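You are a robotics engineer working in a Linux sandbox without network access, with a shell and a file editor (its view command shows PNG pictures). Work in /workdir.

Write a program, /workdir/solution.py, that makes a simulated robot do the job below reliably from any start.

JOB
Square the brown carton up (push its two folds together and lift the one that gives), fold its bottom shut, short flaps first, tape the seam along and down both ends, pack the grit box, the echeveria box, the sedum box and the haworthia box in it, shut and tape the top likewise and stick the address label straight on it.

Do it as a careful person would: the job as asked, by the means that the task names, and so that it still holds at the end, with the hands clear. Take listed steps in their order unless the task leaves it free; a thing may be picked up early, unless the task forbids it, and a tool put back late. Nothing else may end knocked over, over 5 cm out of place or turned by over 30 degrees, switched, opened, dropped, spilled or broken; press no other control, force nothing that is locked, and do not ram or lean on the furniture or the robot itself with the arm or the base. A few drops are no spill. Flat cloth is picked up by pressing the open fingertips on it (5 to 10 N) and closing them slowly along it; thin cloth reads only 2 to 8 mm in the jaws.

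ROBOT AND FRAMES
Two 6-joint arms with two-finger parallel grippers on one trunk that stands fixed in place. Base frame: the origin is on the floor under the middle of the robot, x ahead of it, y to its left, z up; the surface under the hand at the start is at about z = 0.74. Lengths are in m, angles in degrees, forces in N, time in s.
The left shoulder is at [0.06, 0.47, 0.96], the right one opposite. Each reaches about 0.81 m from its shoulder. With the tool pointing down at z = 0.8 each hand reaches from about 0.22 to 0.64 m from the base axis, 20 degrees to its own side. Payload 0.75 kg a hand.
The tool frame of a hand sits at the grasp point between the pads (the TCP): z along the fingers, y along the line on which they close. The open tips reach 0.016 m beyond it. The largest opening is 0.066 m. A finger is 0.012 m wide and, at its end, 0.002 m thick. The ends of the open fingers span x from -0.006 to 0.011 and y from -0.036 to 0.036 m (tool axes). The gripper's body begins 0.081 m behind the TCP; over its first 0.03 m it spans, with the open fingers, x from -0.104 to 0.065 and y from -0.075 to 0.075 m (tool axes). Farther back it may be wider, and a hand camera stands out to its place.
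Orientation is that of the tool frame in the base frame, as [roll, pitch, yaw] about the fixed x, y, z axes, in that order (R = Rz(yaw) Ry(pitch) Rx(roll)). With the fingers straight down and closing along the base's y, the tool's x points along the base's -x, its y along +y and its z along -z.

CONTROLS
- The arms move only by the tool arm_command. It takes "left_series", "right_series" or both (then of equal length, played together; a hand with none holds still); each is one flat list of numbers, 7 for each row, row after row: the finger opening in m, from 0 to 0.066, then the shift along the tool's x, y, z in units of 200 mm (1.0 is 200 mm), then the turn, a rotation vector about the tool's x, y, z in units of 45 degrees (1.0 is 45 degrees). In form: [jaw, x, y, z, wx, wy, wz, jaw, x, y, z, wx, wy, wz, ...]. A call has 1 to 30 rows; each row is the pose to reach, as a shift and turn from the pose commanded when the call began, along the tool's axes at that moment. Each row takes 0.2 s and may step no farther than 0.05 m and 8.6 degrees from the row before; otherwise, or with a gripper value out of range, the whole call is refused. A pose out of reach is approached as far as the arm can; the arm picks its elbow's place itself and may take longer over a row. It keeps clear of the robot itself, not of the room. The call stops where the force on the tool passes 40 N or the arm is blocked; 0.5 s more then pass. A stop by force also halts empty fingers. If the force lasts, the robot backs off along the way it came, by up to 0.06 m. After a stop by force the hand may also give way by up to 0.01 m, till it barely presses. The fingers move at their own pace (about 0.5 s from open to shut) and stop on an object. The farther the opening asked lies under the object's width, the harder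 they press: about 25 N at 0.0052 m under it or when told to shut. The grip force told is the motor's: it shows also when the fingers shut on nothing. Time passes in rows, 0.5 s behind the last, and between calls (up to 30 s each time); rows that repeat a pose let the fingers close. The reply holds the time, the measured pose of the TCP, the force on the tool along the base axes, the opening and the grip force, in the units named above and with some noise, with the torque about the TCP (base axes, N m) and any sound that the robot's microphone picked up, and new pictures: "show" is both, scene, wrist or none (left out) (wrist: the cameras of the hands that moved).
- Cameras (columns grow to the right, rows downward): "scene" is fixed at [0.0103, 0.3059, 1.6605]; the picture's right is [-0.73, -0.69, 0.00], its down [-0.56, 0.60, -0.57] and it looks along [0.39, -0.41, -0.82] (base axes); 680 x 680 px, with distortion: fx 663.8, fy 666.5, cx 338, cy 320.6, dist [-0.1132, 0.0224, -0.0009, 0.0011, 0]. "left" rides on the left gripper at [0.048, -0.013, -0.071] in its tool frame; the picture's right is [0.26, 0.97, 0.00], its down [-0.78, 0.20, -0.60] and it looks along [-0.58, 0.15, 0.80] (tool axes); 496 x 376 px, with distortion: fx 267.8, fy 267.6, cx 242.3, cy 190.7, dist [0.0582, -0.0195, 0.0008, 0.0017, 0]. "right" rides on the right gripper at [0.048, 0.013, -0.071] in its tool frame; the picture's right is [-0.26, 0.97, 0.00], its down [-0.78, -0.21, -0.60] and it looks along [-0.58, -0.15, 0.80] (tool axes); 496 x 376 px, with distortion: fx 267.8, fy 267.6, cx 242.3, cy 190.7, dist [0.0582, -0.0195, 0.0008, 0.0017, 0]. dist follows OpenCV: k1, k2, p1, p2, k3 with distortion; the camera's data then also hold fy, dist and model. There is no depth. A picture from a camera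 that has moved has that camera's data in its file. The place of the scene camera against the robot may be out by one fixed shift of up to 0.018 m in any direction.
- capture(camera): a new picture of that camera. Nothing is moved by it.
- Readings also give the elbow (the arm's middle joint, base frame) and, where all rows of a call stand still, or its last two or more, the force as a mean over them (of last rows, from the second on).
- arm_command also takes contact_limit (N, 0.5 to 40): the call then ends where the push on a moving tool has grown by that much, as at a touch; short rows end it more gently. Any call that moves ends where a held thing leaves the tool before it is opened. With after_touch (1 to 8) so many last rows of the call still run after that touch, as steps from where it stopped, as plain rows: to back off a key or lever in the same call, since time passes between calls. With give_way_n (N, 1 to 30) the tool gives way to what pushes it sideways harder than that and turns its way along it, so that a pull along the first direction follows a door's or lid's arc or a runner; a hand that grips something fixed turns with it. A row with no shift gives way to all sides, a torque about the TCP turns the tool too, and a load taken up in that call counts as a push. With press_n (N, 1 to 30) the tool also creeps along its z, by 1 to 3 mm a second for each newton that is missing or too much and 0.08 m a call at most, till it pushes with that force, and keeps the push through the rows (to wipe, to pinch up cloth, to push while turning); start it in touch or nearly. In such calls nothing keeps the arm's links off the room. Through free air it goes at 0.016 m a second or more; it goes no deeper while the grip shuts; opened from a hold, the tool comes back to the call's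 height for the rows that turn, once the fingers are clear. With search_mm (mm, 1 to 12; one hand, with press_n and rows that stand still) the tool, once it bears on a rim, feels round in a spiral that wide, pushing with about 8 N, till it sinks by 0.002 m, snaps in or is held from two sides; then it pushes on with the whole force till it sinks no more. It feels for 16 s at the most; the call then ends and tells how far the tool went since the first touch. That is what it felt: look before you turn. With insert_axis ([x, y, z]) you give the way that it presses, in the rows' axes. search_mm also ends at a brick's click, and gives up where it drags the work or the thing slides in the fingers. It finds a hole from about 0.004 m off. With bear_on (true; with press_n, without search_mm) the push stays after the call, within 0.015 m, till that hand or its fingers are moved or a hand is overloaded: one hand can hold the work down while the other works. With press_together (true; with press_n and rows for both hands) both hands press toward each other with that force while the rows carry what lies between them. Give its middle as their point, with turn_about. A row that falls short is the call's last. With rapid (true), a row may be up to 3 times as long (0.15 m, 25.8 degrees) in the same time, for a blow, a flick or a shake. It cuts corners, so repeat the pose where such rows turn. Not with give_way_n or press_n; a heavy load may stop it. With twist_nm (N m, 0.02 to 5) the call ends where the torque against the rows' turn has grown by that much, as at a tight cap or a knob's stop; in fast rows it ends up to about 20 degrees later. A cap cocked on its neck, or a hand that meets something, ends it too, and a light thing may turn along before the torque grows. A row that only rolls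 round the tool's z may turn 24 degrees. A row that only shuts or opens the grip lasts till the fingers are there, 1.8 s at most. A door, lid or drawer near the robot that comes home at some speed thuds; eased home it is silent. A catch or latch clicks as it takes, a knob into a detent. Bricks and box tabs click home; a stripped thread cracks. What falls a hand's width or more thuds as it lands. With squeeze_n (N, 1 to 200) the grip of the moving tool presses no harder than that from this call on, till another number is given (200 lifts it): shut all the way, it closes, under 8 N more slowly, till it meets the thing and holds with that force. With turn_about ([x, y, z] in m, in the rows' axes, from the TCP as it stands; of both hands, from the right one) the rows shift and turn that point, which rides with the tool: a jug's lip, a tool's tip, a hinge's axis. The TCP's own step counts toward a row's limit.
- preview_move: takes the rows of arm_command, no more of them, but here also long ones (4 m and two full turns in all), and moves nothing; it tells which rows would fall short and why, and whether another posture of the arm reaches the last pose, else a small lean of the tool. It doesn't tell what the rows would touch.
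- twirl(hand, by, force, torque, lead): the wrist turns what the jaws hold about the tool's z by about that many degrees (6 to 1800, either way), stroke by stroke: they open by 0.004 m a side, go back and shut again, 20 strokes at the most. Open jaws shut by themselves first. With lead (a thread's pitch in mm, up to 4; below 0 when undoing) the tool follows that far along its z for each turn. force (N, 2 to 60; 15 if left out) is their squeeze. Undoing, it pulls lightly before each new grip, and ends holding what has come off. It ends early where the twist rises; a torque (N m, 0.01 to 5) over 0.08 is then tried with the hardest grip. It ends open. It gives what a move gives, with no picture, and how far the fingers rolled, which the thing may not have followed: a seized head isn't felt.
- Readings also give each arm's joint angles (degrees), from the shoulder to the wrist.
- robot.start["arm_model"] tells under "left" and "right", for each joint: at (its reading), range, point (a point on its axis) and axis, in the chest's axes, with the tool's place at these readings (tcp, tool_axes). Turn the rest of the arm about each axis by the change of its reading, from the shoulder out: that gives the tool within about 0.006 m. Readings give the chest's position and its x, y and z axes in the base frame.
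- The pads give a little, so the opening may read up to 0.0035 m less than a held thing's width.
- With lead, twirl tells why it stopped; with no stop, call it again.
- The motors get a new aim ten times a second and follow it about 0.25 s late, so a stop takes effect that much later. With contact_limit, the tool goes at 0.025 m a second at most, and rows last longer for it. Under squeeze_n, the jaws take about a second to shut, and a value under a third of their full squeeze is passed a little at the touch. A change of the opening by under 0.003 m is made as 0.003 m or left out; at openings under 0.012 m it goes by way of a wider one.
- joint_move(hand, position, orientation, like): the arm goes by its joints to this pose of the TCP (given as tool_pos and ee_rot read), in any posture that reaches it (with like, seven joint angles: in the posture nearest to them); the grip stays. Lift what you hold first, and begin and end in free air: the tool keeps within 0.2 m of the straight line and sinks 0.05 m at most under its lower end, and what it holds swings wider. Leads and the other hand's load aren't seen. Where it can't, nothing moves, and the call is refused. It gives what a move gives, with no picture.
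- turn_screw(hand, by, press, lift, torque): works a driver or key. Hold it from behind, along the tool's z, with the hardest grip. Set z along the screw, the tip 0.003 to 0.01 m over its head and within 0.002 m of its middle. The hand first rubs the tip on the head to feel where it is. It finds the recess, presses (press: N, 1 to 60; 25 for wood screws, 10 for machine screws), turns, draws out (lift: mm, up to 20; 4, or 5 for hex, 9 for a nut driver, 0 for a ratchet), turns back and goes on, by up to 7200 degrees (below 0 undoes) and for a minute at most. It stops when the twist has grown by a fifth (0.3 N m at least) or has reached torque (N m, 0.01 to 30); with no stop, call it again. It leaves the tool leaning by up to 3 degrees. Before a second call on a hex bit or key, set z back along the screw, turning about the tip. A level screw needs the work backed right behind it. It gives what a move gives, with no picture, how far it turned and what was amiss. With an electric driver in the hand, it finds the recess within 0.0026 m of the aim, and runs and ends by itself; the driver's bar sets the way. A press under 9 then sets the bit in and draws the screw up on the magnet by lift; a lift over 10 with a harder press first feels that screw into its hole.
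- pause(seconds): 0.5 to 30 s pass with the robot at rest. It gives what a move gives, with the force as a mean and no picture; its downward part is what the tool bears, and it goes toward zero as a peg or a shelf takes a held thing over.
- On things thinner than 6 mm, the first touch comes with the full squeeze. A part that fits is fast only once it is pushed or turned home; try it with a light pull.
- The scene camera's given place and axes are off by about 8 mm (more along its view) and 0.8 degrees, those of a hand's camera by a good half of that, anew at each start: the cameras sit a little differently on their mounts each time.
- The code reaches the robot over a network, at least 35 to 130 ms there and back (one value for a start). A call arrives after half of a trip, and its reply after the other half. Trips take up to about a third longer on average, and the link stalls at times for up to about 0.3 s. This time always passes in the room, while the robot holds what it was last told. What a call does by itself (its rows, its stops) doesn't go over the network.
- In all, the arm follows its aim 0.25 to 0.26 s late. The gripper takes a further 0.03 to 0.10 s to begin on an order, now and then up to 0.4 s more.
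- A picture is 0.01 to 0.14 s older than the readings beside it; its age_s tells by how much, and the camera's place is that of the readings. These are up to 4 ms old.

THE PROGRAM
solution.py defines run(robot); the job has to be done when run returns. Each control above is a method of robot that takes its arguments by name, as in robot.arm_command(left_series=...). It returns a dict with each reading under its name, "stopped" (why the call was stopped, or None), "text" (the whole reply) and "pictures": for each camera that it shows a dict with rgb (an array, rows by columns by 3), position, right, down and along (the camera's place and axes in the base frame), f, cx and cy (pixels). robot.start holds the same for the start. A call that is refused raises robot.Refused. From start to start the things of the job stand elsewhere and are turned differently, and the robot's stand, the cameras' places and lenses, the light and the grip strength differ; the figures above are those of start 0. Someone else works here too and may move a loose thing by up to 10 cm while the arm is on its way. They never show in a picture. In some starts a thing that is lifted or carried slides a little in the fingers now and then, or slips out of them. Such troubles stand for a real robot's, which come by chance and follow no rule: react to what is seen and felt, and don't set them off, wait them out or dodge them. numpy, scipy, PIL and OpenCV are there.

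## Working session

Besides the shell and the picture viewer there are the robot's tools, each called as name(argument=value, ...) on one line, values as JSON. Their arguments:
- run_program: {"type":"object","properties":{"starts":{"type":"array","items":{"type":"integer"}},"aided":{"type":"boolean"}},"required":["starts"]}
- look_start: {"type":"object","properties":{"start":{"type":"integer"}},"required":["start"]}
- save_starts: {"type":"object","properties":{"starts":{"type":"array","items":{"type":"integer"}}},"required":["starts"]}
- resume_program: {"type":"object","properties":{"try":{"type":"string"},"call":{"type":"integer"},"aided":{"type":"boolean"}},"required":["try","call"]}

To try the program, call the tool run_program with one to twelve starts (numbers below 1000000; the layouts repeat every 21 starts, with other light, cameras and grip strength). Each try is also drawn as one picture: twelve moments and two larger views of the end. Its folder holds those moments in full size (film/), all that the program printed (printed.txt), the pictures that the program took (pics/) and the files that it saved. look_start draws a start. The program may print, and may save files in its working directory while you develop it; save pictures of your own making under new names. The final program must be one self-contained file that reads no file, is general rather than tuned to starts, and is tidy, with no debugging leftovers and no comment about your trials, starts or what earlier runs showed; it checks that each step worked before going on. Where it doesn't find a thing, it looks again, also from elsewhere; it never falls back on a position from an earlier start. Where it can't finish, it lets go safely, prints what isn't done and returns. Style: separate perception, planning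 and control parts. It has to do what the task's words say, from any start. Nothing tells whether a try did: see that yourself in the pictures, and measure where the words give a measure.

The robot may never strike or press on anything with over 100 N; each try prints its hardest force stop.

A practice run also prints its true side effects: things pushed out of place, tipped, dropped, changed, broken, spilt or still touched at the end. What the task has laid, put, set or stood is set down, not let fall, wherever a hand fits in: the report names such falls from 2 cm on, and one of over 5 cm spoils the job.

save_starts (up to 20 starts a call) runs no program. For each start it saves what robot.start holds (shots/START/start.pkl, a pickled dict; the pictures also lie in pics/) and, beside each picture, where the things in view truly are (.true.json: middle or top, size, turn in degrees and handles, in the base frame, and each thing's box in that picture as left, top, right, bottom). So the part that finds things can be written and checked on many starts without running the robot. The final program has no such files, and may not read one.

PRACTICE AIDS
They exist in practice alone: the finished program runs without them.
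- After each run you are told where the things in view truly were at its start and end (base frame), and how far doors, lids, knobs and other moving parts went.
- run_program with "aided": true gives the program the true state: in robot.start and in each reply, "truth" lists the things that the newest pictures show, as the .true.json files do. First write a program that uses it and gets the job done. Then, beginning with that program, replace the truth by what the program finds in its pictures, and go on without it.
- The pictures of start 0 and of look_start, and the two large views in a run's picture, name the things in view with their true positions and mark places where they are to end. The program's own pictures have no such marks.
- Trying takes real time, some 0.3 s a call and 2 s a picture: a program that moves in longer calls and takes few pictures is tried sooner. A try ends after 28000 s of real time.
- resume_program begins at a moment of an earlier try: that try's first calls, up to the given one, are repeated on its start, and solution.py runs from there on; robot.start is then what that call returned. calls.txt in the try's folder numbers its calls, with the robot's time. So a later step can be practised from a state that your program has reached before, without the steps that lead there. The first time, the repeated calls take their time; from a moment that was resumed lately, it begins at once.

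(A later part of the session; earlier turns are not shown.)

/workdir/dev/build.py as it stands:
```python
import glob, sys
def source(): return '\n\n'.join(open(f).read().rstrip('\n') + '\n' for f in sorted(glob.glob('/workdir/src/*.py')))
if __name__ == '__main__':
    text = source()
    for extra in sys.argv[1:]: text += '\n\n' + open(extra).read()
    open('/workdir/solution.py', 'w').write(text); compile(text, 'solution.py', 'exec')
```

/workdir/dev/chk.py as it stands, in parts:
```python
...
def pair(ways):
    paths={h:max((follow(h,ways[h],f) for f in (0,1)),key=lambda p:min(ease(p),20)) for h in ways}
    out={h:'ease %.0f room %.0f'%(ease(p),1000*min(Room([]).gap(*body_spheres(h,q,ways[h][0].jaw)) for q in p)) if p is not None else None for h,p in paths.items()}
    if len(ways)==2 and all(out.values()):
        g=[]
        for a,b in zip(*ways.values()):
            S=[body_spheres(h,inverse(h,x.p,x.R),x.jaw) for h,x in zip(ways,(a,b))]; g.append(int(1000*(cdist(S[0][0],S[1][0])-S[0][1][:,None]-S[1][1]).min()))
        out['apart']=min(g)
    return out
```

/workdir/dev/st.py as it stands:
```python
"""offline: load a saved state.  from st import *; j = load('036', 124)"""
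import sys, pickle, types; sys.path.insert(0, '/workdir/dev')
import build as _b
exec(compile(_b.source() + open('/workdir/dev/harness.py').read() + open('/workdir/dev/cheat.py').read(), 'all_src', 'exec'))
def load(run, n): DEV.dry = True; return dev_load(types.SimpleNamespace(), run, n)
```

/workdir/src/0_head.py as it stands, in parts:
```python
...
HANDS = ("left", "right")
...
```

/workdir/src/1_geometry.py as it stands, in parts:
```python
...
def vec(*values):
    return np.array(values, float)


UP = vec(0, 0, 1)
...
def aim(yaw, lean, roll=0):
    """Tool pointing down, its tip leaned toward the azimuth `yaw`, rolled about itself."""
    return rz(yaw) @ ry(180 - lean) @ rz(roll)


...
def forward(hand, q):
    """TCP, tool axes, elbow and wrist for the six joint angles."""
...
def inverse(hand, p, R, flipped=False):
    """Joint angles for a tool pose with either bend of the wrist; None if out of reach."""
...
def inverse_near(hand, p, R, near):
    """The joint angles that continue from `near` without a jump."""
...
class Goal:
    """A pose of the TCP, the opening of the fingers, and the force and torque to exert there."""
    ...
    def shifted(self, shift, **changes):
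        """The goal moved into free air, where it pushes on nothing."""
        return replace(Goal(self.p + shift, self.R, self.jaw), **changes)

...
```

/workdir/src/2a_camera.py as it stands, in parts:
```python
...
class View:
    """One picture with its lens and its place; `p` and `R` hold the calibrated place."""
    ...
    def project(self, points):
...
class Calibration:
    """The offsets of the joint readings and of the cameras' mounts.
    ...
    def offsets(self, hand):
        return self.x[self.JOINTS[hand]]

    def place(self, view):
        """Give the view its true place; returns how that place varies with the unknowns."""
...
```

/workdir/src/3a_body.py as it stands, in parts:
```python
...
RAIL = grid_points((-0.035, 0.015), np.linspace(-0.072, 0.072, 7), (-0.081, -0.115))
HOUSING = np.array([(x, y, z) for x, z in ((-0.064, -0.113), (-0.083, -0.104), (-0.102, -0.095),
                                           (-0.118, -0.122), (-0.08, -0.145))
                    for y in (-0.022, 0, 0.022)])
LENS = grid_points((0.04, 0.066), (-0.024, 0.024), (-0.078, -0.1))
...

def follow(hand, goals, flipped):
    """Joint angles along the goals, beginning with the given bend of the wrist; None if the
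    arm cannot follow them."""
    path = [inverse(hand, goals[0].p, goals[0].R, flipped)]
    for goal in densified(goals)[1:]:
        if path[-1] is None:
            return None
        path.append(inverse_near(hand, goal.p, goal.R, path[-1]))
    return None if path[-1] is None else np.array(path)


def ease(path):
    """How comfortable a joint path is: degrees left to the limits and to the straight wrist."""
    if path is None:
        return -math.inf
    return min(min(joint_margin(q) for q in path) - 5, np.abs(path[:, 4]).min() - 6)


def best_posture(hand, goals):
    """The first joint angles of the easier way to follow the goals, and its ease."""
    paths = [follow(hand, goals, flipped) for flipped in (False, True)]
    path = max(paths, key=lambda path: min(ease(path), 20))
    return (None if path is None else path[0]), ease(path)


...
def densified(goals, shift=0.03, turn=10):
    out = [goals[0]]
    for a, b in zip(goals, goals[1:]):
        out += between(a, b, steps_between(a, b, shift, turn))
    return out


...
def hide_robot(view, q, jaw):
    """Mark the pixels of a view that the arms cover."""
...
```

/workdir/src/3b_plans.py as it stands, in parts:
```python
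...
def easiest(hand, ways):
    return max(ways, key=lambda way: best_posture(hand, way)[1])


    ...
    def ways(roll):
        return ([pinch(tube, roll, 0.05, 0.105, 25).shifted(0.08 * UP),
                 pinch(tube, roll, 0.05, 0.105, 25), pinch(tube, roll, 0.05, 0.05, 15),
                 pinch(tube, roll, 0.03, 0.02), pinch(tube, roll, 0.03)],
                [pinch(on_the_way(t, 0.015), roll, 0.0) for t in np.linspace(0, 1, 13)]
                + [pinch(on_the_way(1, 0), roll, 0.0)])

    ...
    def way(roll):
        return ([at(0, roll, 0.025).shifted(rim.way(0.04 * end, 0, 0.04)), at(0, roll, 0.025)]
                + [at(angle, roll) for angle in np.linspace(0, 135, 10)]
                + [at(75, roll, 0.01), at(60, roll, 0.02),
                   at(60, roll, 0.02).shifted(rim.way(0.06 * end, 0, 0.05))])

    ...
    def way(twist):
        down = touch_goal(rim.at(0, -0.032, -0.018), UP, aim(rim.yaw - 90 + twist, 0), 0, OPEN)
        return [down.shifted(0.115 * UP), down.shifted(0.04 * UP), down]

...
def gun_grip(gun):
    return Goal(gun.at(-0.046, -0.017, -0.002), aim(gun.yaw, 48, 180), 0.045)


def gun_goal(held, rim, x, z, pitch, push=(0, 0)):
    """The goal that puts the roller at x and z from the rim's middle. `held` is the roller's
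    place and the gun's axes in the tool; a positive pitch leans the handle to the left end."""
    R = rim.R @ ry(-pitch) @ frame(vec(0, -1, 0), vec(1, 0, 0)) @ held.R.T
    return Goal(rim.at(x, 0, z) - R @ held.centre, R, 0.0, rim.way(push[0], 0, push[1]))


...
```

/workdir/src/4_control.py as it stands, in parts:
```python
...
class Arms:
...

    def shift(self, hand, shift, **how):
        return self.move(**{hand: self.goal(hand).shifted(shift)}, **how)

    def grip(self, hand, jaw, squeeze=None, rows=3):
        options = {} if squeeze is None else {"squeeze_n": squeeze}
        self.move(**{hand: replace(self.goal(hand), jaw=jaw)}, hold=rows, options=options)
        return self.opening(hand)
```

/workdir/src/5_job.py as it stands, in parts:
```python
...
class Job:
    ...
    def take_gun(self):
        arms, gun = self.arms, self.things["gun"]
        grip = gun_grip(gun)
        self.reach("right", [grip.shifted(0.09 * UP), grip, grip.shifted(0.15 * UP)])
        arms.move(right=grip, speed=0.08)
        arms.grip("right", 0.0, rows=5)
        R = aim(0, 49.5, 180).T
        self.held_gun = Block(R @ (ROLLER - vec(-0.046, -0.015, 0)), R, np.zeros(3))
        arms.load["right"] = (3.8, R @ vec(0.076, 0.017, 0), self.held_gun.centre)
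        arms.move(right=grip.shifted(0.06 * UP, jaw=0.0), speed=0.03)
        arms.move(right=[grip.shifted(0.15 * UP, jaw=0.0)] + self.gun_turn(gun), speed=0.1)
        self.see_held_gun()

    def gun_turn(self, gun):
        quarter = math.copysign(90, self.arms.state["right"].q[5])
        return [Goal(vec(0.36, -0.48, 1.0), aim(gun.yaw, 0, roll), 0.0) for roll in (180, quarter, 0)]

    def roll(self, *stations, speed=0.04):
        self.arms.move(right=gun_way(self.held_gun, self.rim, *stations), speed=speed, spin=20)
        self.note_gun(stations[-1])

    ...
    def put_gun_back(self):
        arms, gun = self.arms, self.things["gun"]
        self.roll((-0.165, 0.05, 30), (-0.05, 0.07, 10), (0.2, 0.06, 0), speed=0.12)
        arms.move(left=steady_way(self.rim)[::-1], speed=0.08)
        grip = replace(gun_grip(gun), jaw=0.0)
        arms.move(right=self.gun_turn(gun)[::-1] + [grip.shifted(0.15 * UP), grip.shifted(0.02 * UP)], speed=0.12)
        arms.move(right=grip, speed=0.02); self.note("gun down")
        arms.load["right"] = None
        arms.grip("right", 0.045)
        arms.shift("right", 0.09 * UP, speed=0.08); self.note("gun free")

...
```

```bash
cd /workdir; python3 - <<'E'
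p='src/3a_body.py'; s=open(p).read()
old=s[s.index('def follow(hand, goals, flipped):'):s.index('def ease(path):')]
new='''def follow(hand, goals, first):
    """Joint angles along the goals, from those of the first; None if the arm cannot follow."""
    path = [first]
    for goal in densified(goals)[1:]:
        if path[-1] is None:
            return None
        path.append(inverse_near(hand, goal.p, goal.R, path[-1]))
    return None if path[-1] is None else np.array(path)


'''
s=s.replace(old,new)
s=s.replace('paths = [follow(hand, goals, flipped) for flipped in (False, True)]','''paths = [follow(hand, goals, inverse(hand, goals[0].p, goals[0].R, flipped))
             for flipped in (False, True)]''')
open(p,'w').write(s)
p='src/4_control.py'; s=open(p).read()
s=s.replace('''    def shift(self, hand''','''    def easiest(self, hand, ways):
        """The way that the arm follows best from its present posture."""
        state = self.state[hand]
        return max(ways, key=lambda way: ease(follow(hand, [state.goal] + way, state.q)))

    def shift(self, hand''')
open(p,'w').write(s)
p='src/3b_plans.py'; s=open(p).read()
s=s.replace('''def gun_goal(''','''def gun_turns(gun):
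    """Both ways round, from over the gun's place to holding it for taping."""
    return [[replace(gun_grip(gun), jaw=0.0).shifted(0.15 * UP)]
            + [Goal(vec(0.36, -0.48, 1.0), aim(gun.yaw, 0, roll), 0.0) for roll in (180, half, 0)]
            for half in (90, -90)]


def gun_goal(''')
open(p,'w').write(s)
p='src/5_job.py'; s=open(p).read()
old=s[s.index('    def gun_turn(self, gun):'):s.index('    def roll(self')]
s=s.replace(old,'')
s=s.replace('[grip.shifted(0.15 * UP, jaw=0.0)] + self.gun_turn(gun)','arms.easiest("right", gun_turns(gun))')
s=s.replace('self.gun_turn(gun)[::-1] + [grip.shifted(0.15 * UP), grip.shifted(0.02 * UP)]','arms.easiest("right", [way[::-1] + [grip.shifted(0.02 * UP)] for way in gun_turns(gun)])')
open(p,'w').write(s)
p='dev/chk.py'; s=open(p).read()
s=s.replace('follow(h,ways[h],f)','follow(h,ways[h],inverse(h,ways[h][0].p,ways[h][0].R,f))')
open(p,'w').write(s)
E
./go 20
```

```text
== tape_first2 at call 220, t=320
== tape_second at call 227, t=320
== cut at call 238, t=320
== put_gun_back at call 248, t=320
== turn_over at call 258, t=320
== spread_flaps at call 291, t=320
   MOCK: arms 20 mm apart after call 300
end at call 308 real 1 s
dry run ok, calls up to 308
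```

resume_program(try="040_start13", call=220, aided=true)

```text
start 13: the program ran to its end; ended at 461 s after 88 calls; force stops 0; side effects: none; picture: runs/042_start13/film.png
truly, at the start (base frame, m): brown carton middle [0.43, -0.155, 0.742], turned -90.0 degrees; grit box middle [0.615, -0.047, 0.756], turned 151.0 degrees; brown carton inside top [0.388, -0.155, 0.818], turned -90.0 degrees; echeveria box middle [0.28, 0.183, 0.76], turned 100.0 degrees; sedum box middle [0.469, 0.041, 0.76], turned 115.0 degrees; haworthia box middle [0.427, 0.211, 0.76], turned -160.0 degrees; address label middle [0.578, 0.07, 0.815], turned -90.0 degrees; brown carton left bottom flap middle [0.348, -0.12, 0.748], turned to 0.0 degrees (shut 90.0, open 0.0); brown carton front bottom flap middle [0.344, -0.155, 0.742], turned to 0.0 degrees (shut 90.0, open 0.0); brown carton left wall middle [0.43, -0.12, 0.748], turned to 2.0 degrees (shut 90.0, open 0.0); brown carton left top flap middle [0.512, -0.12, 0.748], turned to 0.0 degrees (shut 90.0, open 0.0); brown carton back bottom flap middle [0.344, -0.305, 0.751], turned to 0.0 degrees (shut 90.0, open 0.0); brown carton front top flap middle [0.516, -0.155, 0.742], turned to 0.0 degrees (shut 90.0, open 0.0); brown carton back wall middle [0.43, -0.305, 0.751], turned to 178.0 degrees (shut 90.0, open 0.0); brown carton right bottom flap middle [0.347, -0.34, 0.744], turned to -0.0 degrees (shut 90.0, open 0.0); brown carton right wall middle [0.43, -0.34, 0.744], turned to 2.0 degrees (shut 90.0, open 0.0)
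truly, at the end (base frame, m): brown carton middle [0.488, -0.073, 0.79], turned -47.0 degrees; grit box middle [0.615, -0.047, 0.756], turned 151.0 degrees; echeveria box middle [0.28, 0.183, 0.76], turned 100.0 degrees; sedum box middle [0.482, 0.076, 0.76], turned 124.0 degrees; haworthia box middle [0.427, 0.211, 0.76], turned -160.0 degrees; address label middle [0.578, 0.07, 0.815], turned -90.0 degrees; brown carton front top flap middle [0.498, -0.063, 0.873], turned to -22.2 degrees (shut 90.0, open 0.0); brown carton back top flap middle [0.348, -0.197, 0.857], turned to -60.1 degrees (shut 90.0, open 0.0); brown carton right top flap middle [0.506, -0.204, 0.872], turned to 1.2 degrees (shut 90.0, open 0.0); brown carton left top flap middle [0.356, -0.045, 0.872], turned to 5.9 degrees (shut 90.0, open 0.0); brown carton back wall middle [0.372, -0.174, 0.79], turned to 87.7 degrees (shut 90.0, open 0.0); brown carton right wall middle [0.507, -0.205, 0.79], turned to 92.3 degrees (shut 90.0, open 0.0); brown carton front bottom flap middle [0.46, -0.099, 0.742], turned to 90.2 degrees (shut 90.0, open 0.0); brown carton left wall middle [0.353, -0.042, 0.79], turned to 92.3 degrees (shut 90.0, open 0.0); brown carton right bottom flap middle [0.482, -0.176, 0.746], turned to 89.9 degrees (shut 90.0, open 0.0); brown carton back bottom flap middle [0.4, -0.148, 0.742], turned to 90.2 degrees (shut 90.0, open 0.0)
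truly, parts that move: brown carton left bottom flap turns from 90 (shut) to 0 (open) degrees: 0 at the start, 0 to 90 on the way, 89.9 at the end; brown carton front bottom flap turns from 90 (shut) to 0 (open) degrees: 0 at the start, 0 to 90.3 on the way, 90.2 at the end; brown carton left wall turns from 90 (shut) to 0 (open) degrees: 2 at the start, 2 to 92.3 on the way, 92.3 at the end; brown carton left top flap turns from 90 (shut) to 0 (open) degrees: 0 at the start, 0 to 5.9 on the way, 5.9 at the end; brown carton back bottom flap turns from 90 (shut) to 0 (open) degrees: 0 at the start, 0 to 90.3 on the way, 90.2 at the end; brown carton front top flap turns from 90 (shut) to 0 (open) degrees: 0 at the start, -35.2 to 2.8 on the way, -22.2 at the end; brown carton back wall turns from 90 (shut) to 0 (open) degrees: 178 at the start, 87.7 to 178 on the way, 87.7 at the end; brown carton right bottom flap turns from 90 (shut) to 0 (open) degrees: -0 at the start, -0 to 90 on the way, 89.9 at the end
0227 carton [  1   3 -47] 0 bbf=90 fbf=90 lbf=90 lw=92 rbf=90
248 aim [-165.   50.] 30 fk [-163    0   51] true [-174    2   43] k 25 F [ 4 -5 -7] w 0.0227 carton [  1   3 -47] 0 bbf=90 fbf=90 lbf=90 lw=92 rbf=90
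== put_gun_back at call 248, t=367
   call 249 {'heard': 'snap'}
250 aim [200.  60.] 0 fk [200   0  61] true [189   7  57] k -4 F [-5 -6 -8] w 0.0223 carton [  1   3 -47] 0 bbf=90 fbf=90 lbf=90 lw=92 rbf=90
255 gun down L e[1 1 3] F[ 2 -2 -1] R e[ 3 -2  4] F[-2  0  3] [ 0.415 -0.158  0.864] yaw -47 Z[-0.  0. -1.] bbf=90 fbf=90 lbf=90 lw=92 rbf=90
258 gun free L e[1 1 4] F[ 2 -1 -2] R e[-1  0 -1] F[ 0  1 -4] [ 0.415 -0.158  0.864] yaw -47 Z[-0.  0. -1.] bbf=90 fbf=90 lbf=90 lw=92 rbf=90
== turn_over at call 258, t=391
269 near L e[-1  0  1] F[-2  5  1] R e[ 0 -1 -2] F[ 7  0 -3] [ 0.415 -0.158  0.864] yaw -47 Z[-0.  0. -1.] btf=-2? ftf=0 ltf=4? lw=92 rtf=0
271 clamp L e[-1  1 -1] F[-10  14   2] R e[ 1 -1 -1] F[13 -7 -2] [ 0.416 -0.154  0.864] yaw -48 Z[-0.  0. -1.] btf=-2? ftf=0 ltf=4? lw=92 rtf=0
273 lift L e[2 1 2] F[-5  5  3] R e[ 1 -4 -4] F[ 5 -7 -3] [ 0.428 -0.143  0.944] yaw -50 Z[ 0.    0.01 -1.  ] btf=-2? ftf=0 ltf=4? lw=92 rtf=0?
276 roll L e[-3 -1 -7] F[-5  1 -5] R e[ 1 -2 -1] F[ 6 -7 -3] [ 0.426 -0.144  0.937] yaw -45 Z[-0.01 -0.01  1.  ] btf=0 ftf=0 ltf=4 lw=92 rtf=0
278 lower L e[  2 -10  33] F[-13  20  21] R e[ 8 -8  5] F[ 6 -9  4] [ 0.42  -0.153  0.79 ] yaw -46 Z[-0.  0.  1.] btf=0 ftf=0? ltf=6 lw=92 rtf=1
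280 down L e[  5 -14  43] F[-17  23  28] R e[ 11 -12   6] F[  5 -11   5] [ 0.422 -0.158  0.79 ] yaw -45 Z[-0.  0.  1.] btf=0 ftf=0? ltf=6 lw=92 rtf=1
282 leave L e[ 2  1 -3] F[ 2 -5 -4] R e[-1  1 -3] F[ 0  1 -4] [ 0.414 -0.149  0.79 ] yaw -46 Z[-0.  0.  1.] btf=0 ftf=0 ltf=6 lw=92 rtf=1
291 standing L e[-1  0 -1] F[-2  0 -3] R e[ 0 -1  0] F[ 0 -1  2] [ 0.414 -0.149  0.79 ] yaw -46 Z[-0.  0.  1.] btf=0 ftf=0 ltf=6 lw=92 rtf=1
== spread_flaps at call 291, t=433
301 inside L e[-1 -2  3] F[ 1 -2  2] R e[1 1 1] F[1 0 1] [ 0.414 -0.149  0.79 ] yaw -46 Z[-0.  0.  1.] btf=0 ftf=0 ltf=6 lw=92 rtf=1
303 half L e[-11 -12   9] F[  1 -10   4] R e[2 4 3] F[8 7 4] [ 0.41  -0.148  0.79 ] yaw -47 Z[-0.  0.  1.] btf=-31 ftf=-28 ltf=6 lw=92 rtf=1
305 out L e[-36 -36  19] F[-7 -1 12] R e[5 6 5] F[ 4  3 10] [ 0.41  -0.148  0.79 ] yaw -47 Z[-0.  0.  1.] btf=-102 ftf=-35 ltf=6 lw=92? rtf=1
308 free L e[-4 -4 -4] F[ 0 -1 -2] R e[-1 -1  0] F[ 0 -2 -2] [ 0.43  -0.124  0.79 ] yaw -47 Z[-0.  0.  1.] btf=-60 ftf=-22 ltf=6 lw=92 rtf=1
end at call 308 real 133 s
```

```bash
cd /workdir; head -32 runs/042_start13/printed.txt | cut -c1-190; ls runs/042_start13/pics/*.png | wc -l; python3 dev/crop.py 042 5 1.0 200 160 520 460 2 4 5 6 7 9 10 11 12 13 16 17 18 19 20 22 26 27 28 29
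```

```text
== tape_first2 at call 220, t=320
   call 221 {'heard': 'rip, rip'}
   call 222 {'heard': 'rip'}
223 aim [105.  36.] -5 fk [105   1  35] true [110   4  28] k -4 F [ 4  5 -2] w 0.0220 carton [  0  -1 -47] 0 bbf=90 fbf=90 lbf=90 lw=92 rbf=90
225 aim [90. 14.] 15 fk [92  2 20] true [96  4 15] k 16 F [1 3 8] w 0.0220 carton [  0  -1 -47] 0 bbf=90 fbf=90 lbf=90 lw=92 rbf=90
   call 226 {'heard': 'rip, rip'}
227 aim [20. 14.] 5 fk [16  3 20] true [18  6 15] k 5 F [0 1 2] w 0.0220 carton [  0  -1 -47] 0 bbf=90 fbf=90 lbf=90 lw=92 rbf=90
== tape_second at call 227, t=335
229 steady L e[0 0 2] F[ 1 -1 19] R e[-2  2  6] F[1 1 4] [ 0.412 -0.16   0.864] yaw -47 Z[-0.  0. -1.] bbf=90 fbf=90 lbf=90 lw=92 rbf=90
   call 230 {'heard': 'rip, rip, rip'}
   call 231 {'heard': 'rip, rip'}
232 aim [-95.  14.] 45 fk [-104   -2   12] true [-96  -1  14] k 46 F [ 5 -4  1] w 0.0220 carton [  0   2 -47] 0 bbf=90 fbf=90 lbf=90 lw=92 rbf=90
234 aim [-138.   14.] 56 fk [-153   -7   -2] true [-149   -7   -2] k 54 F [ 6 -6 -5] w 0.0216 carton [  0   2 -47] 0 bbf=90 fbf=90 lbf=90 lw=92 rbf=90
   call 235 {'heard': 'rip'}
236 aim [-126.  -10.] 56 fk [-120    0  -10] true [-123    5  -20] k 53 F [-12   6  -5] w 0.0223 carton [  0   2 -47] 0 bbf=90 fbf=90 lbf=90 lw=92 rbf=90
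238 aim [-126.  -60.] 56 fk [-117   -1  -58] true [-124    5  -69] k 51 F [-2 -2 -2] w 0.0223 carton [  1   2 -47] 0 bbf=90 fbf=90 lbf=90 lw=92 rbf=90
== cut at call 238, t=356
240 aim [-126.  -60.] 40 fk [-122    3  -55] true [-131    6  -65] k 36 F [-11   5  -2] w 0.0227 carton [  1   2 -47] 0 bbf=90 fbf=90 lbf=90 lw=92 rbf=90
242 aim [-128.  -60.] 30 fk [-131    4  -52] true [-144    4  -60] k 25 F [-11   4   0] w 0.0227 carton [  1   3 -47] 0 bbf=90 fbf=90 lbf=90 lw=92 rbf=90
244 aim [-132.  -60.] 20 fk [-140    7  -45] true [-152    6  -52] k 15 F [-11   3   3] w 0.0227 carton [  1   3 -47] 0 bbf=90 fbf=90 lbf=90 lw=92 rbf=90
246 aim [-155.  -55.] 25 fk [-155   -2  -55] true [-166   -2  -61] k 20 F [ 4 -4 -6] w 0.0227 carton [  1   3 -47] 0 bbf=90 fbf=90 lbf=90 lw=92 rbf=90
248 aim [-165.   50.] 30 fk [-163    0   51] true [-174    2   43] k 25 F [ 4 -5 -7] w 0.0227 carton [  1   3 -47] 0 bbf=90 fbf=90 lbf=90 lw=92 rbf=90
== put_gun_back at call 248, t=367
   call 249 {'heard': 'snap'}
250 aim [200.  60.] 0 fk [200   0  61] true [189   7  57] k -4 F [-5 -6 -8] w 0.0223 carton [  1   3 -47] 0 bbf=90 fbf=90 lbf=90 lw=92 rbf=90
255 gun down L e[1 1 3] F[ 2 -2 -1] R e[ 3 -2  4] F[-2  0  3] [ 0.415 -0.158  0.864] yaw -47 Z[-0.  0. -1.] bbf=90 fbf=90 lbf=90 lw=92 rbf=90
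258 gun free L e[1 1 4] F[ 2 -1 -2] R e[-1  0 -1] F[ 0  1 -4] [ 0.415 -0.158  0.864] yaw -47 Z[-0.  0. -1.] bbf=90 fbf=90 lbf=90 lw=92 rbf=90
== turn_over at call 258, t=391
269 near L e[-1  0  1] F[-2  5  1] R e[ 0 -1 -2] F[ 7  0 -3] [ 0.415 -0.158  0.864] yaw -47 Z[-0.  0. -1.] btf=-2? ftf=0 ltf=4? lw=92 rtf=0
271 clamp L e[-1  1 -1] F[-10  14   2] R e[ 1 -1 -1] F[13 -7 -2] [ 0.416 -0.154  0.864] yaw -48 Z[-0.  0. -1.] btf=-2? ftf=0 ltf=4? lw=92 rtf=0
273 lift L e[2 1 2] F[-5  5  3] R e[ 1 -4 -4] F[ 5 -7 -3] [ 0.428 -0.143  0.944] yaw -50 Z[ 0.    0.01 -1.  ] btf=-2? ftf=0 ltf=4? lw=92 rtf=0?
276 roll L e[-3 -1 -7] F[-5  1 -5] R e[ 1 -2 -1] F[ 6 -7 -3] [ 0.426 -0.144  0.937] yaw -45 Z[-0.01 -0.01  1.  ] btf=0 ftf=0 ltf=4 lw=92 rtf=0
31
```

View /workdir/tmp/m.png

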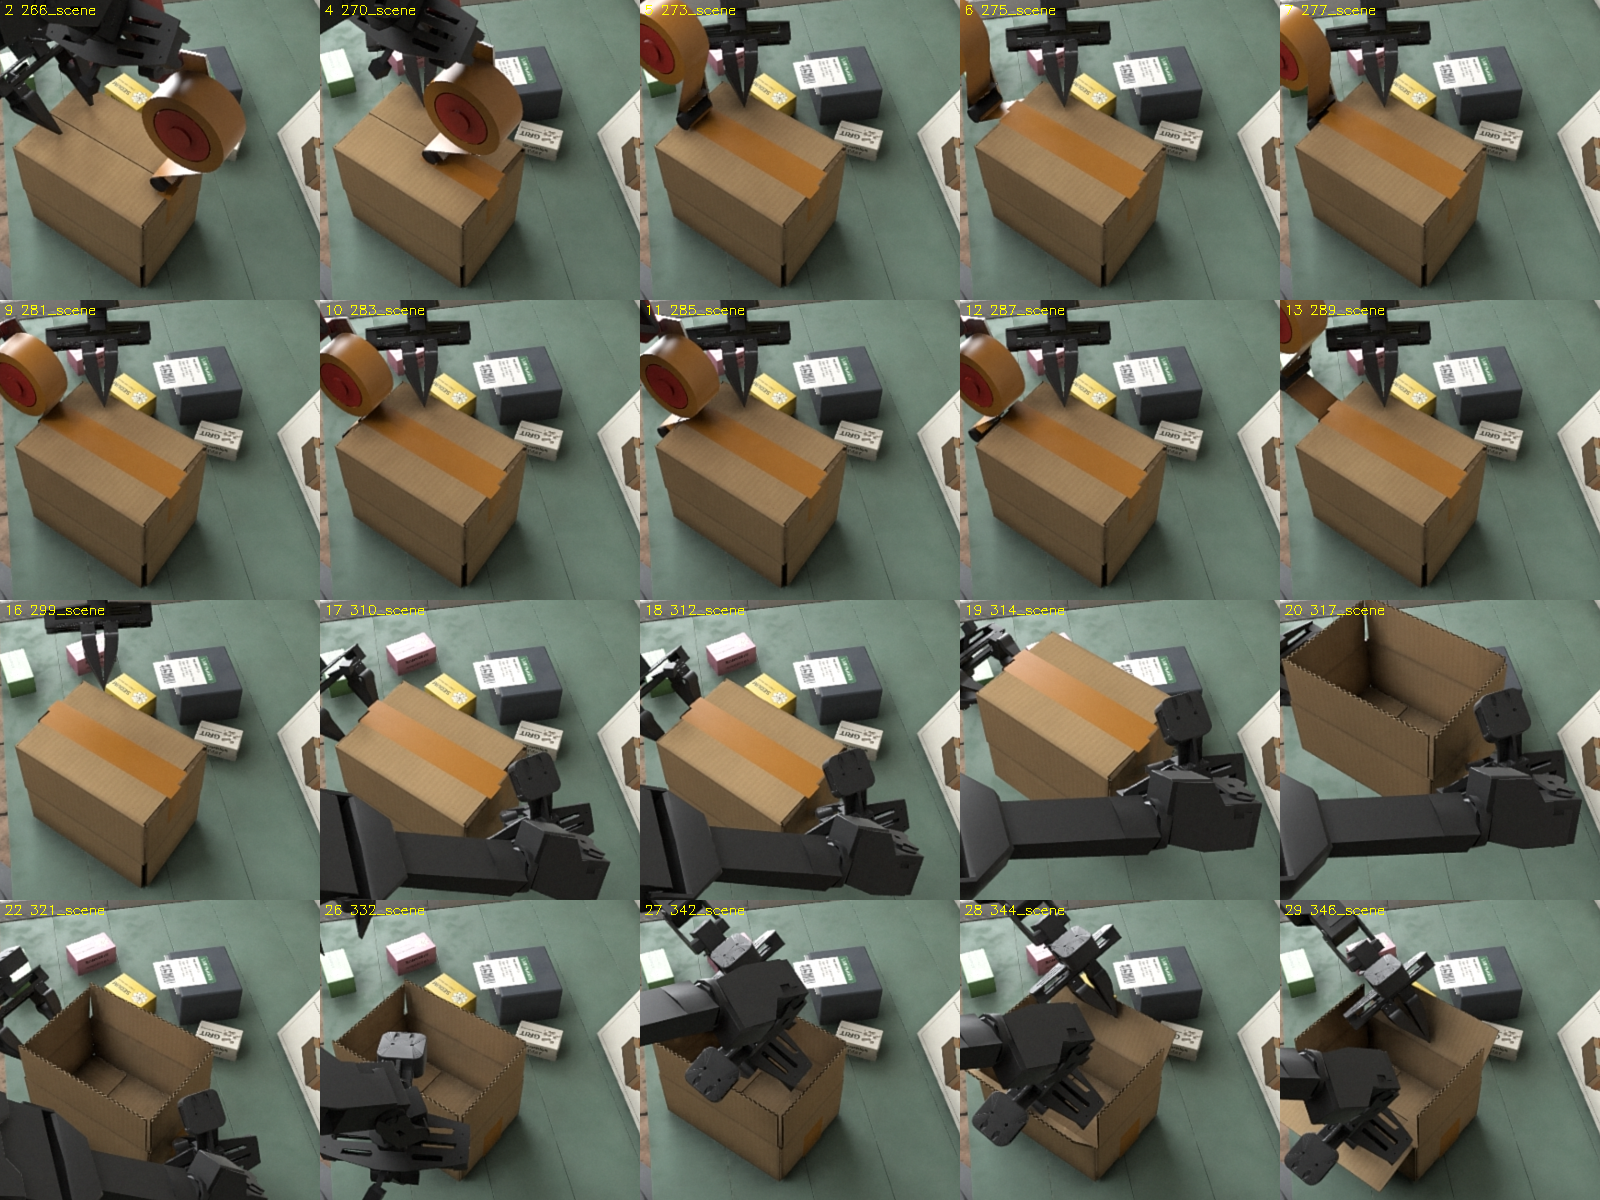

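```bash
cd /workdir; ls runs/036_start13/pics/*.png | tr '\n' ' ' | sed 's#runs/036_start13/pics/##g'; ls runs/042_start13/pics/*.png runs/042_start13/film | tr '\n' ' ' | sed 's#runs/042_start13/pics/##g'; python3 - <<'E'
import cv2,glob,numpy as np
F=sorted(glob.glob('/workdir/runs/036_start13/pics/*right.png'),key=lambda f:int(f.split('/')[-1].split('_')[0]))
print(F)
G=sorted(glob.glob('/workdir/runs/042_start13/pics/*.png'),key=lambda f:int(f.split('/')[-1].split('_')[0]))
a=cv2.resize(cv2.imread(F[-3]),None,fx=1.6,fy=1.6,interpolation=cv2.INTER_CUBIC)
b=cv2.resize(cv2.imread([g for g in G if 'left' in g][-1]),None,fx=1.6,fy=1.6,interpolation=cv2.INTER_CUBIC)
c=[cv2.resize(cv2.imread(G[i])[150:330,130:368],(a.shape[1],a.shape[0]),interpolation=cv2.INTER_CUBIC) for i in (11,22)]
cv2.imwrite('tmp/m.png',np.vstack([np.hstack([a,b]),np.hstack(c)]))
E
```

```text
000_left.png 000_right.png 000_scene.png 008_scene.png 012_left.png 015_left.png 017_left.png 020_left.png 024_left.png 027_left.png 035_left.png 040_left.png 045_left.png 055_right.png 058_right.png 063_right.png 067_right.png 073_right.png 077_right.png 081_right.png 085_right.png 091_right.png 099_right.png 102_right.png 105_left.png 116_scene.png 118_scene.png 120_scene.png 122_scene.png 124_scene.png 126_scene.png 133_scene.png 137_scene.png 140_right.png 144_left.png 145_scene.png 261_scene.png 264_scene.png 266_scene.png 268_scene.png 270_scene.png 273_scene.png 275_scene.png 277_scene.png 279_scene.png 281_scene.png 283_scene.png 285_scene.png 287_scene.png 289_scene.png 291_scene.png 296_scene.png 299_scene.png 310_scene.png 312_scene.png 314_scene.png 317_scene.png 319_scene.png 321_scene.png 323_scene.png 327_right.png 331_left.png 332_scene.png 342_scene.png 344_scene.png 346_scene.png 349_scene.png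  runs/042_start13/film: 00_321s.png 01_332s.png 02_339s.png 03_353s.png 04_360s.png 05_367s.png 06_387s.png 07_407s.png 08_421s.png 09_433s.png 10_449s.png 11_461s.png ['/workdir/runs/036_start13/pics/000_right.png', '/workdir/runs/036_start13/pics/055_right.png', '/workdir/runs/036_start13/pics/058_right.png', '/workdir/runs/036_start13/pics/063_right.png', '/workdir/runs/036_start13/pics/067_right.png', '/workdir/runs/036_start13/pics/073_right.png', '/workdir/runs/036_start13/pics/077_right.png', '/workdir/runs/036_start13/pics/081_right.png', '/workdir/runs/036_start13/pics/085_right.png', '/workdir/runs/036_start13/pics/091_right.png', '/workdir/runs/036_start13/pics/099_right.png', '/workdir/runs/036_start13/pics/102_right.png', '/workdir/runs/036_start13/pics/140_right.png']
```

View /workdir/tmp/m.png

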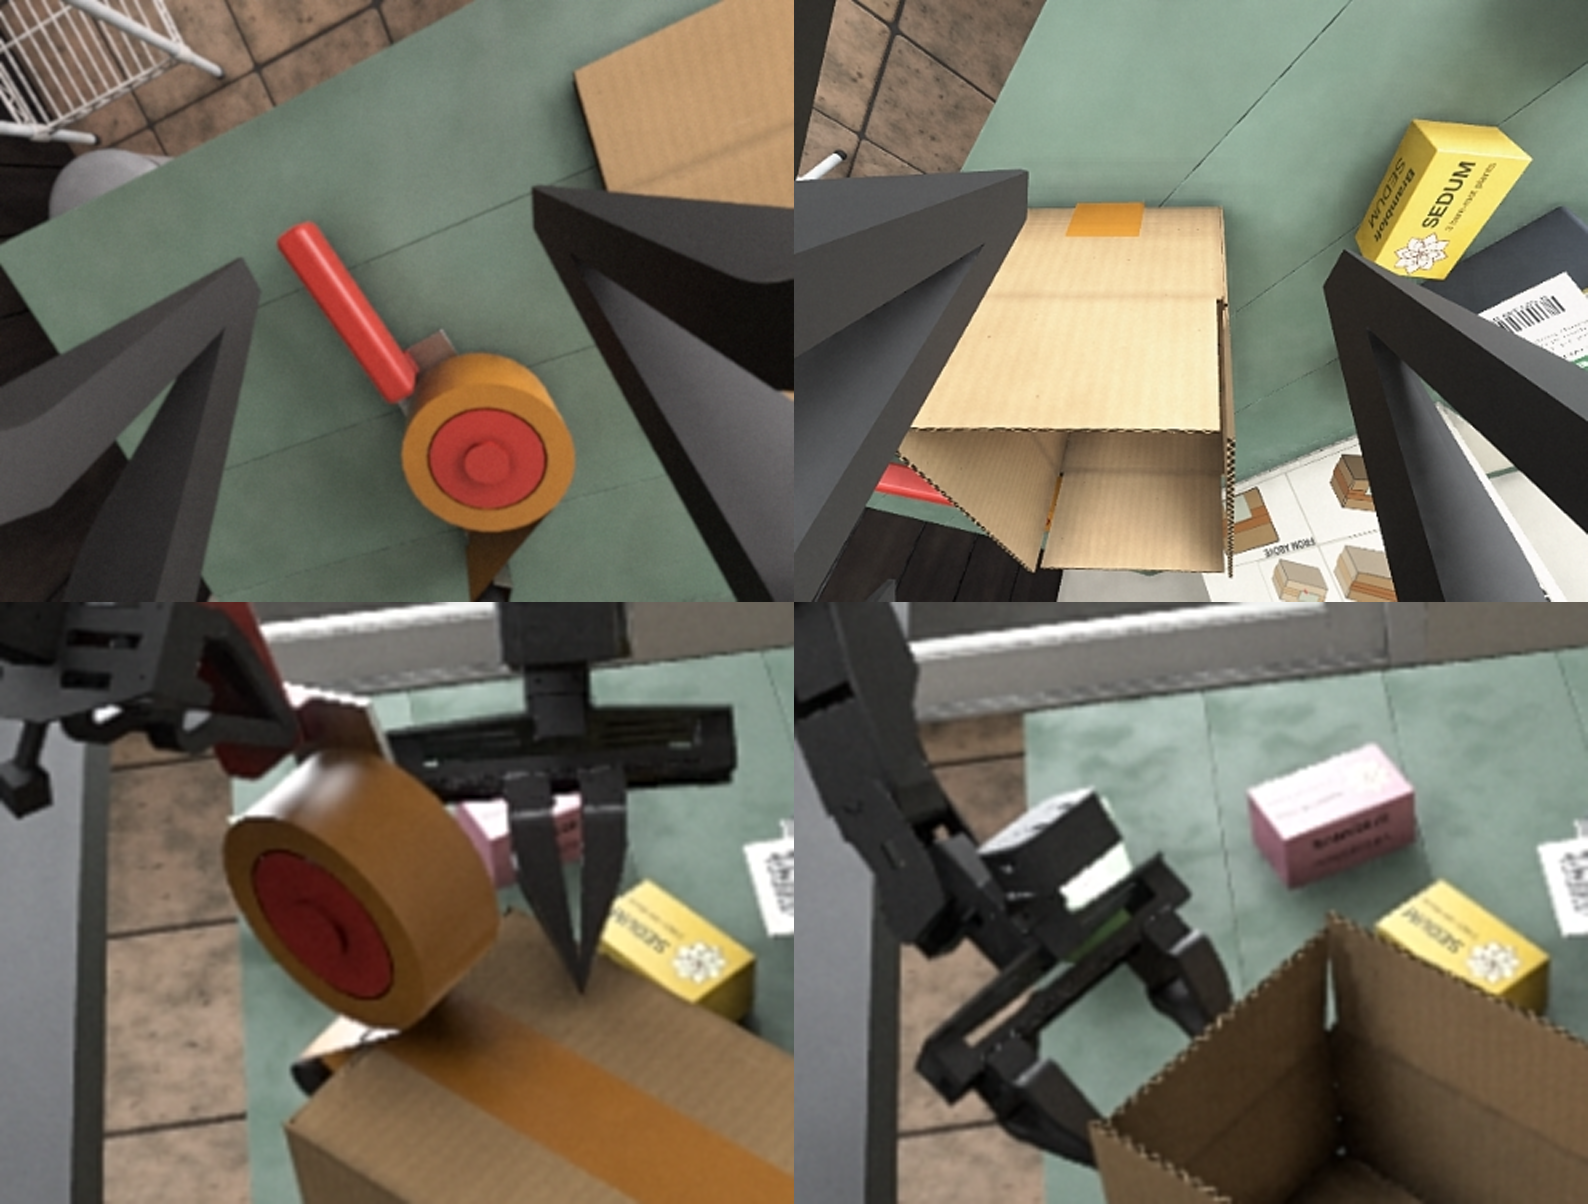

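```bash
cd /workdir; cat > dev/vw.py <<'E'
"""load the views of a run: V = views('042') -> list of View with .meta, calibrated"""
from st import *
import glob, pickle
def views(run, cal=None):
    d = glob.glob('/workdir/runs/%s*' % run)[0]; x, M = pickle.load(open(d + '/views.pkl', 'rb'))
    F = sorted(glob.glob(d + '/pics/*.png'), key=lambda f: int(f.split('/')[-1].split('_')[0])); ims = {}
    for f in F:
        im = cv2.imread(f)[..., ::-1].copy(); ims.setdefault(int(im.astype(np.int64).sum()), (im, f))
    C = Calibration(); C.x = x if cal is None else cal; out = []
    for m in M:
        if m['sum'] not in ims: continue
        K = m['K']; pic = dict(rgb=ims[m['sum']][0], position=m['told'][0], right=m['told'][1][0], down=m['told'][1][1], along=m['told'][1][2], f=K[0, 0], fy=K[1, 1], cx=K[0, 2], cy=K[1, 2], dist=m['dist'])
        v = View(m['name'], pic, None if m['name'] == 'scene' else m['read'][m['name']]); C.place(v)
        v.meta = m; v.file = ims[m['sum']][1]; v.q = {h: m['read'][h] + C.offsets(h) for h in HANDS}; hide_robot(v, v.q, m['jaw']); out.append(v)
    return out
def sheet(ims, cols, name='/workdir/tmp/m.png'):
    H = max(i.shape[0] for i in ims); W = max(i.shape[1] for i in ims); M = np.zeros(((len(ims) + cols - 1) // cols * H, cols * W, 3), np.uint8)
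    for k, im in enumerate(ims): M[k // cols * H:k // cols * H + im.shape[0], k % cols * W:k % cols * W + im.shape[1]] = im
    cv2.imwrite(name, M[..., ::-1])
def canvas(v, s=1.0, box=None):
    x0, y0, x1, y1 = box or (0, 0, v.rgb.shape[1], v.rgb.shape[0])
    im = cv2.resize(v.rgb[y0:y1, x0:x1], None, fx=s, fy=s, interpolation=cv2.INTER_CUBIC if s >= 1 else cv2.INTER_AREA)
    return im, lambda P: ((v.project(P) - (x0, y0) + 0.5) * s - 0.5)
def dots(im, px, col, r=1):
    for p in np.reshape(px, (-1, 2)):
        if np.abs(p).max() < 5000: cv2.circle(im, (int(p[0] * 8), int(p[1] * 8)), int(r * 8), col, -1, cv2.LINE_AA, 3)
E
cat > tmp/k.py <<'E'
from vw import *
V=views('042'); ims=[]
for i in (17,21,22,28,29,30):
    v=V[i]; im,pr=canvas(v,1.75,(90,110,390,410))
    im=(255*(im/255)**0.6).astype(np.uint8)
    for h in HANDS:
        p,R,e,w=forward(h,v.q[h])
        for P,c in ((RAIL,(255,0,0)),(HOUSING,(0,255,255)),(LENS,(255,255,0))): dots(im,pr(p+P@R.T),c,1.5)
        dots(im,pr(np.array([w,p])),(0,255,0),3)
    ims.append(im); print(i,v.meta['n'],v.q['left'].round(), forward('left',v.q['left'])[0], forward('left',v.q['left'])[1][:,0])
sheet(ims,3)
E
./py tmp/k.py
```

```text
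17 271 [  69.   33.   91.  -50.   20. -115.] [ 0.323  -0.0638  0.8675] [ 0.4854 -0.5193  0.7034]
21 280 [  70.   39.   97. -125.   24.  139.] [ 0.3251 -0.0751  0.8412] [-0.335   0.3696 -0.8667]
22 282 [  72.   30.  109. -121.   23.  137.] [ 0.2958 -0.0303  0.8479] [-0.3837  0.4226 -0.8211]
28 305 [ 57.  54.  54. -18.  28.  -5.] [ 0.4718 -0.1056  0.8648] [-0.0804  0.7617 -0.6429]
29 308 [ 55.  49.  41. -14.  47. -10.] [ 0.4888 -0.0874  0.9656] [-0.1381  0.7826 -0.607 ]Traceback (most recent call last):
  File "/workdir/tmp/k.py", line 4, in <module>
    v=V[i]; im,pr=canvas(v,1.75,(90,110,390,410))
      ~^^^
IndexError: list index out of range
```

View /workdir/tmp/m.png

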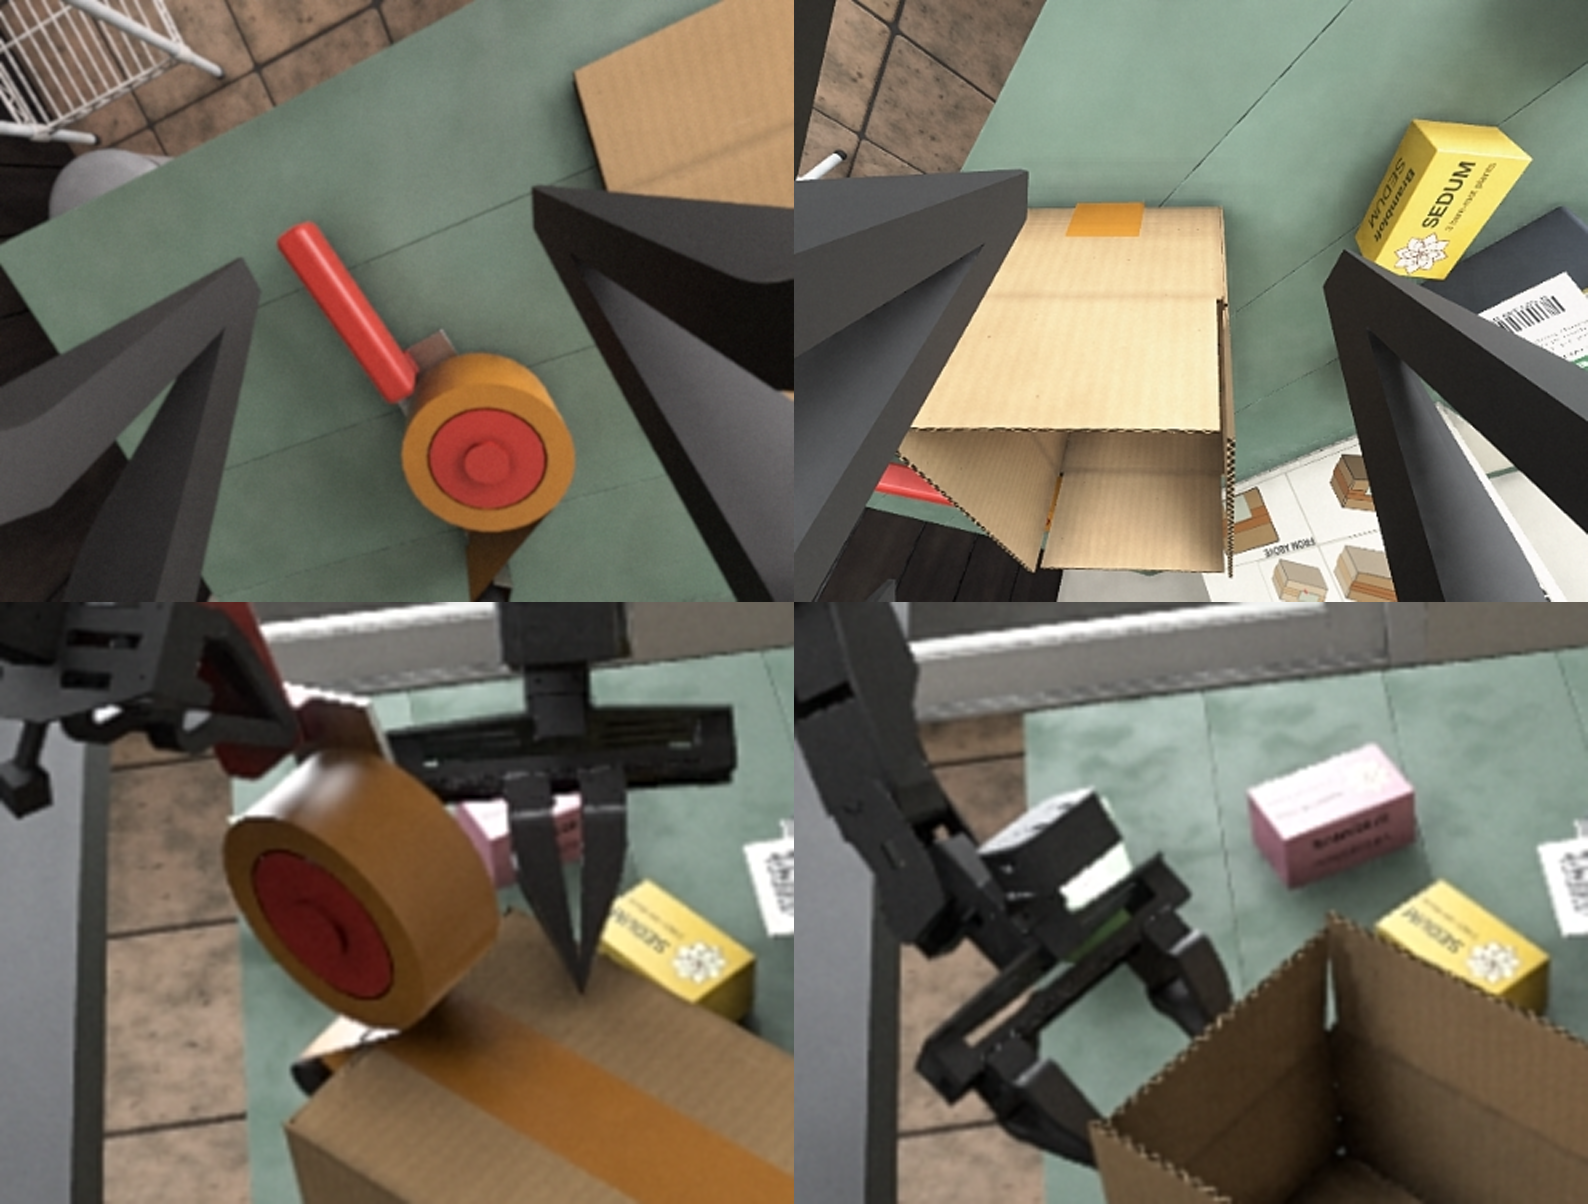

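```bash
cd /workdir; sed -i 's/for i in (17,21,22,28,29,30)/for i in (17,21,22,27,28,29)/' tmp/k.py; ./py tmp/k.py >/dev/null
```

```text
(no output)
```

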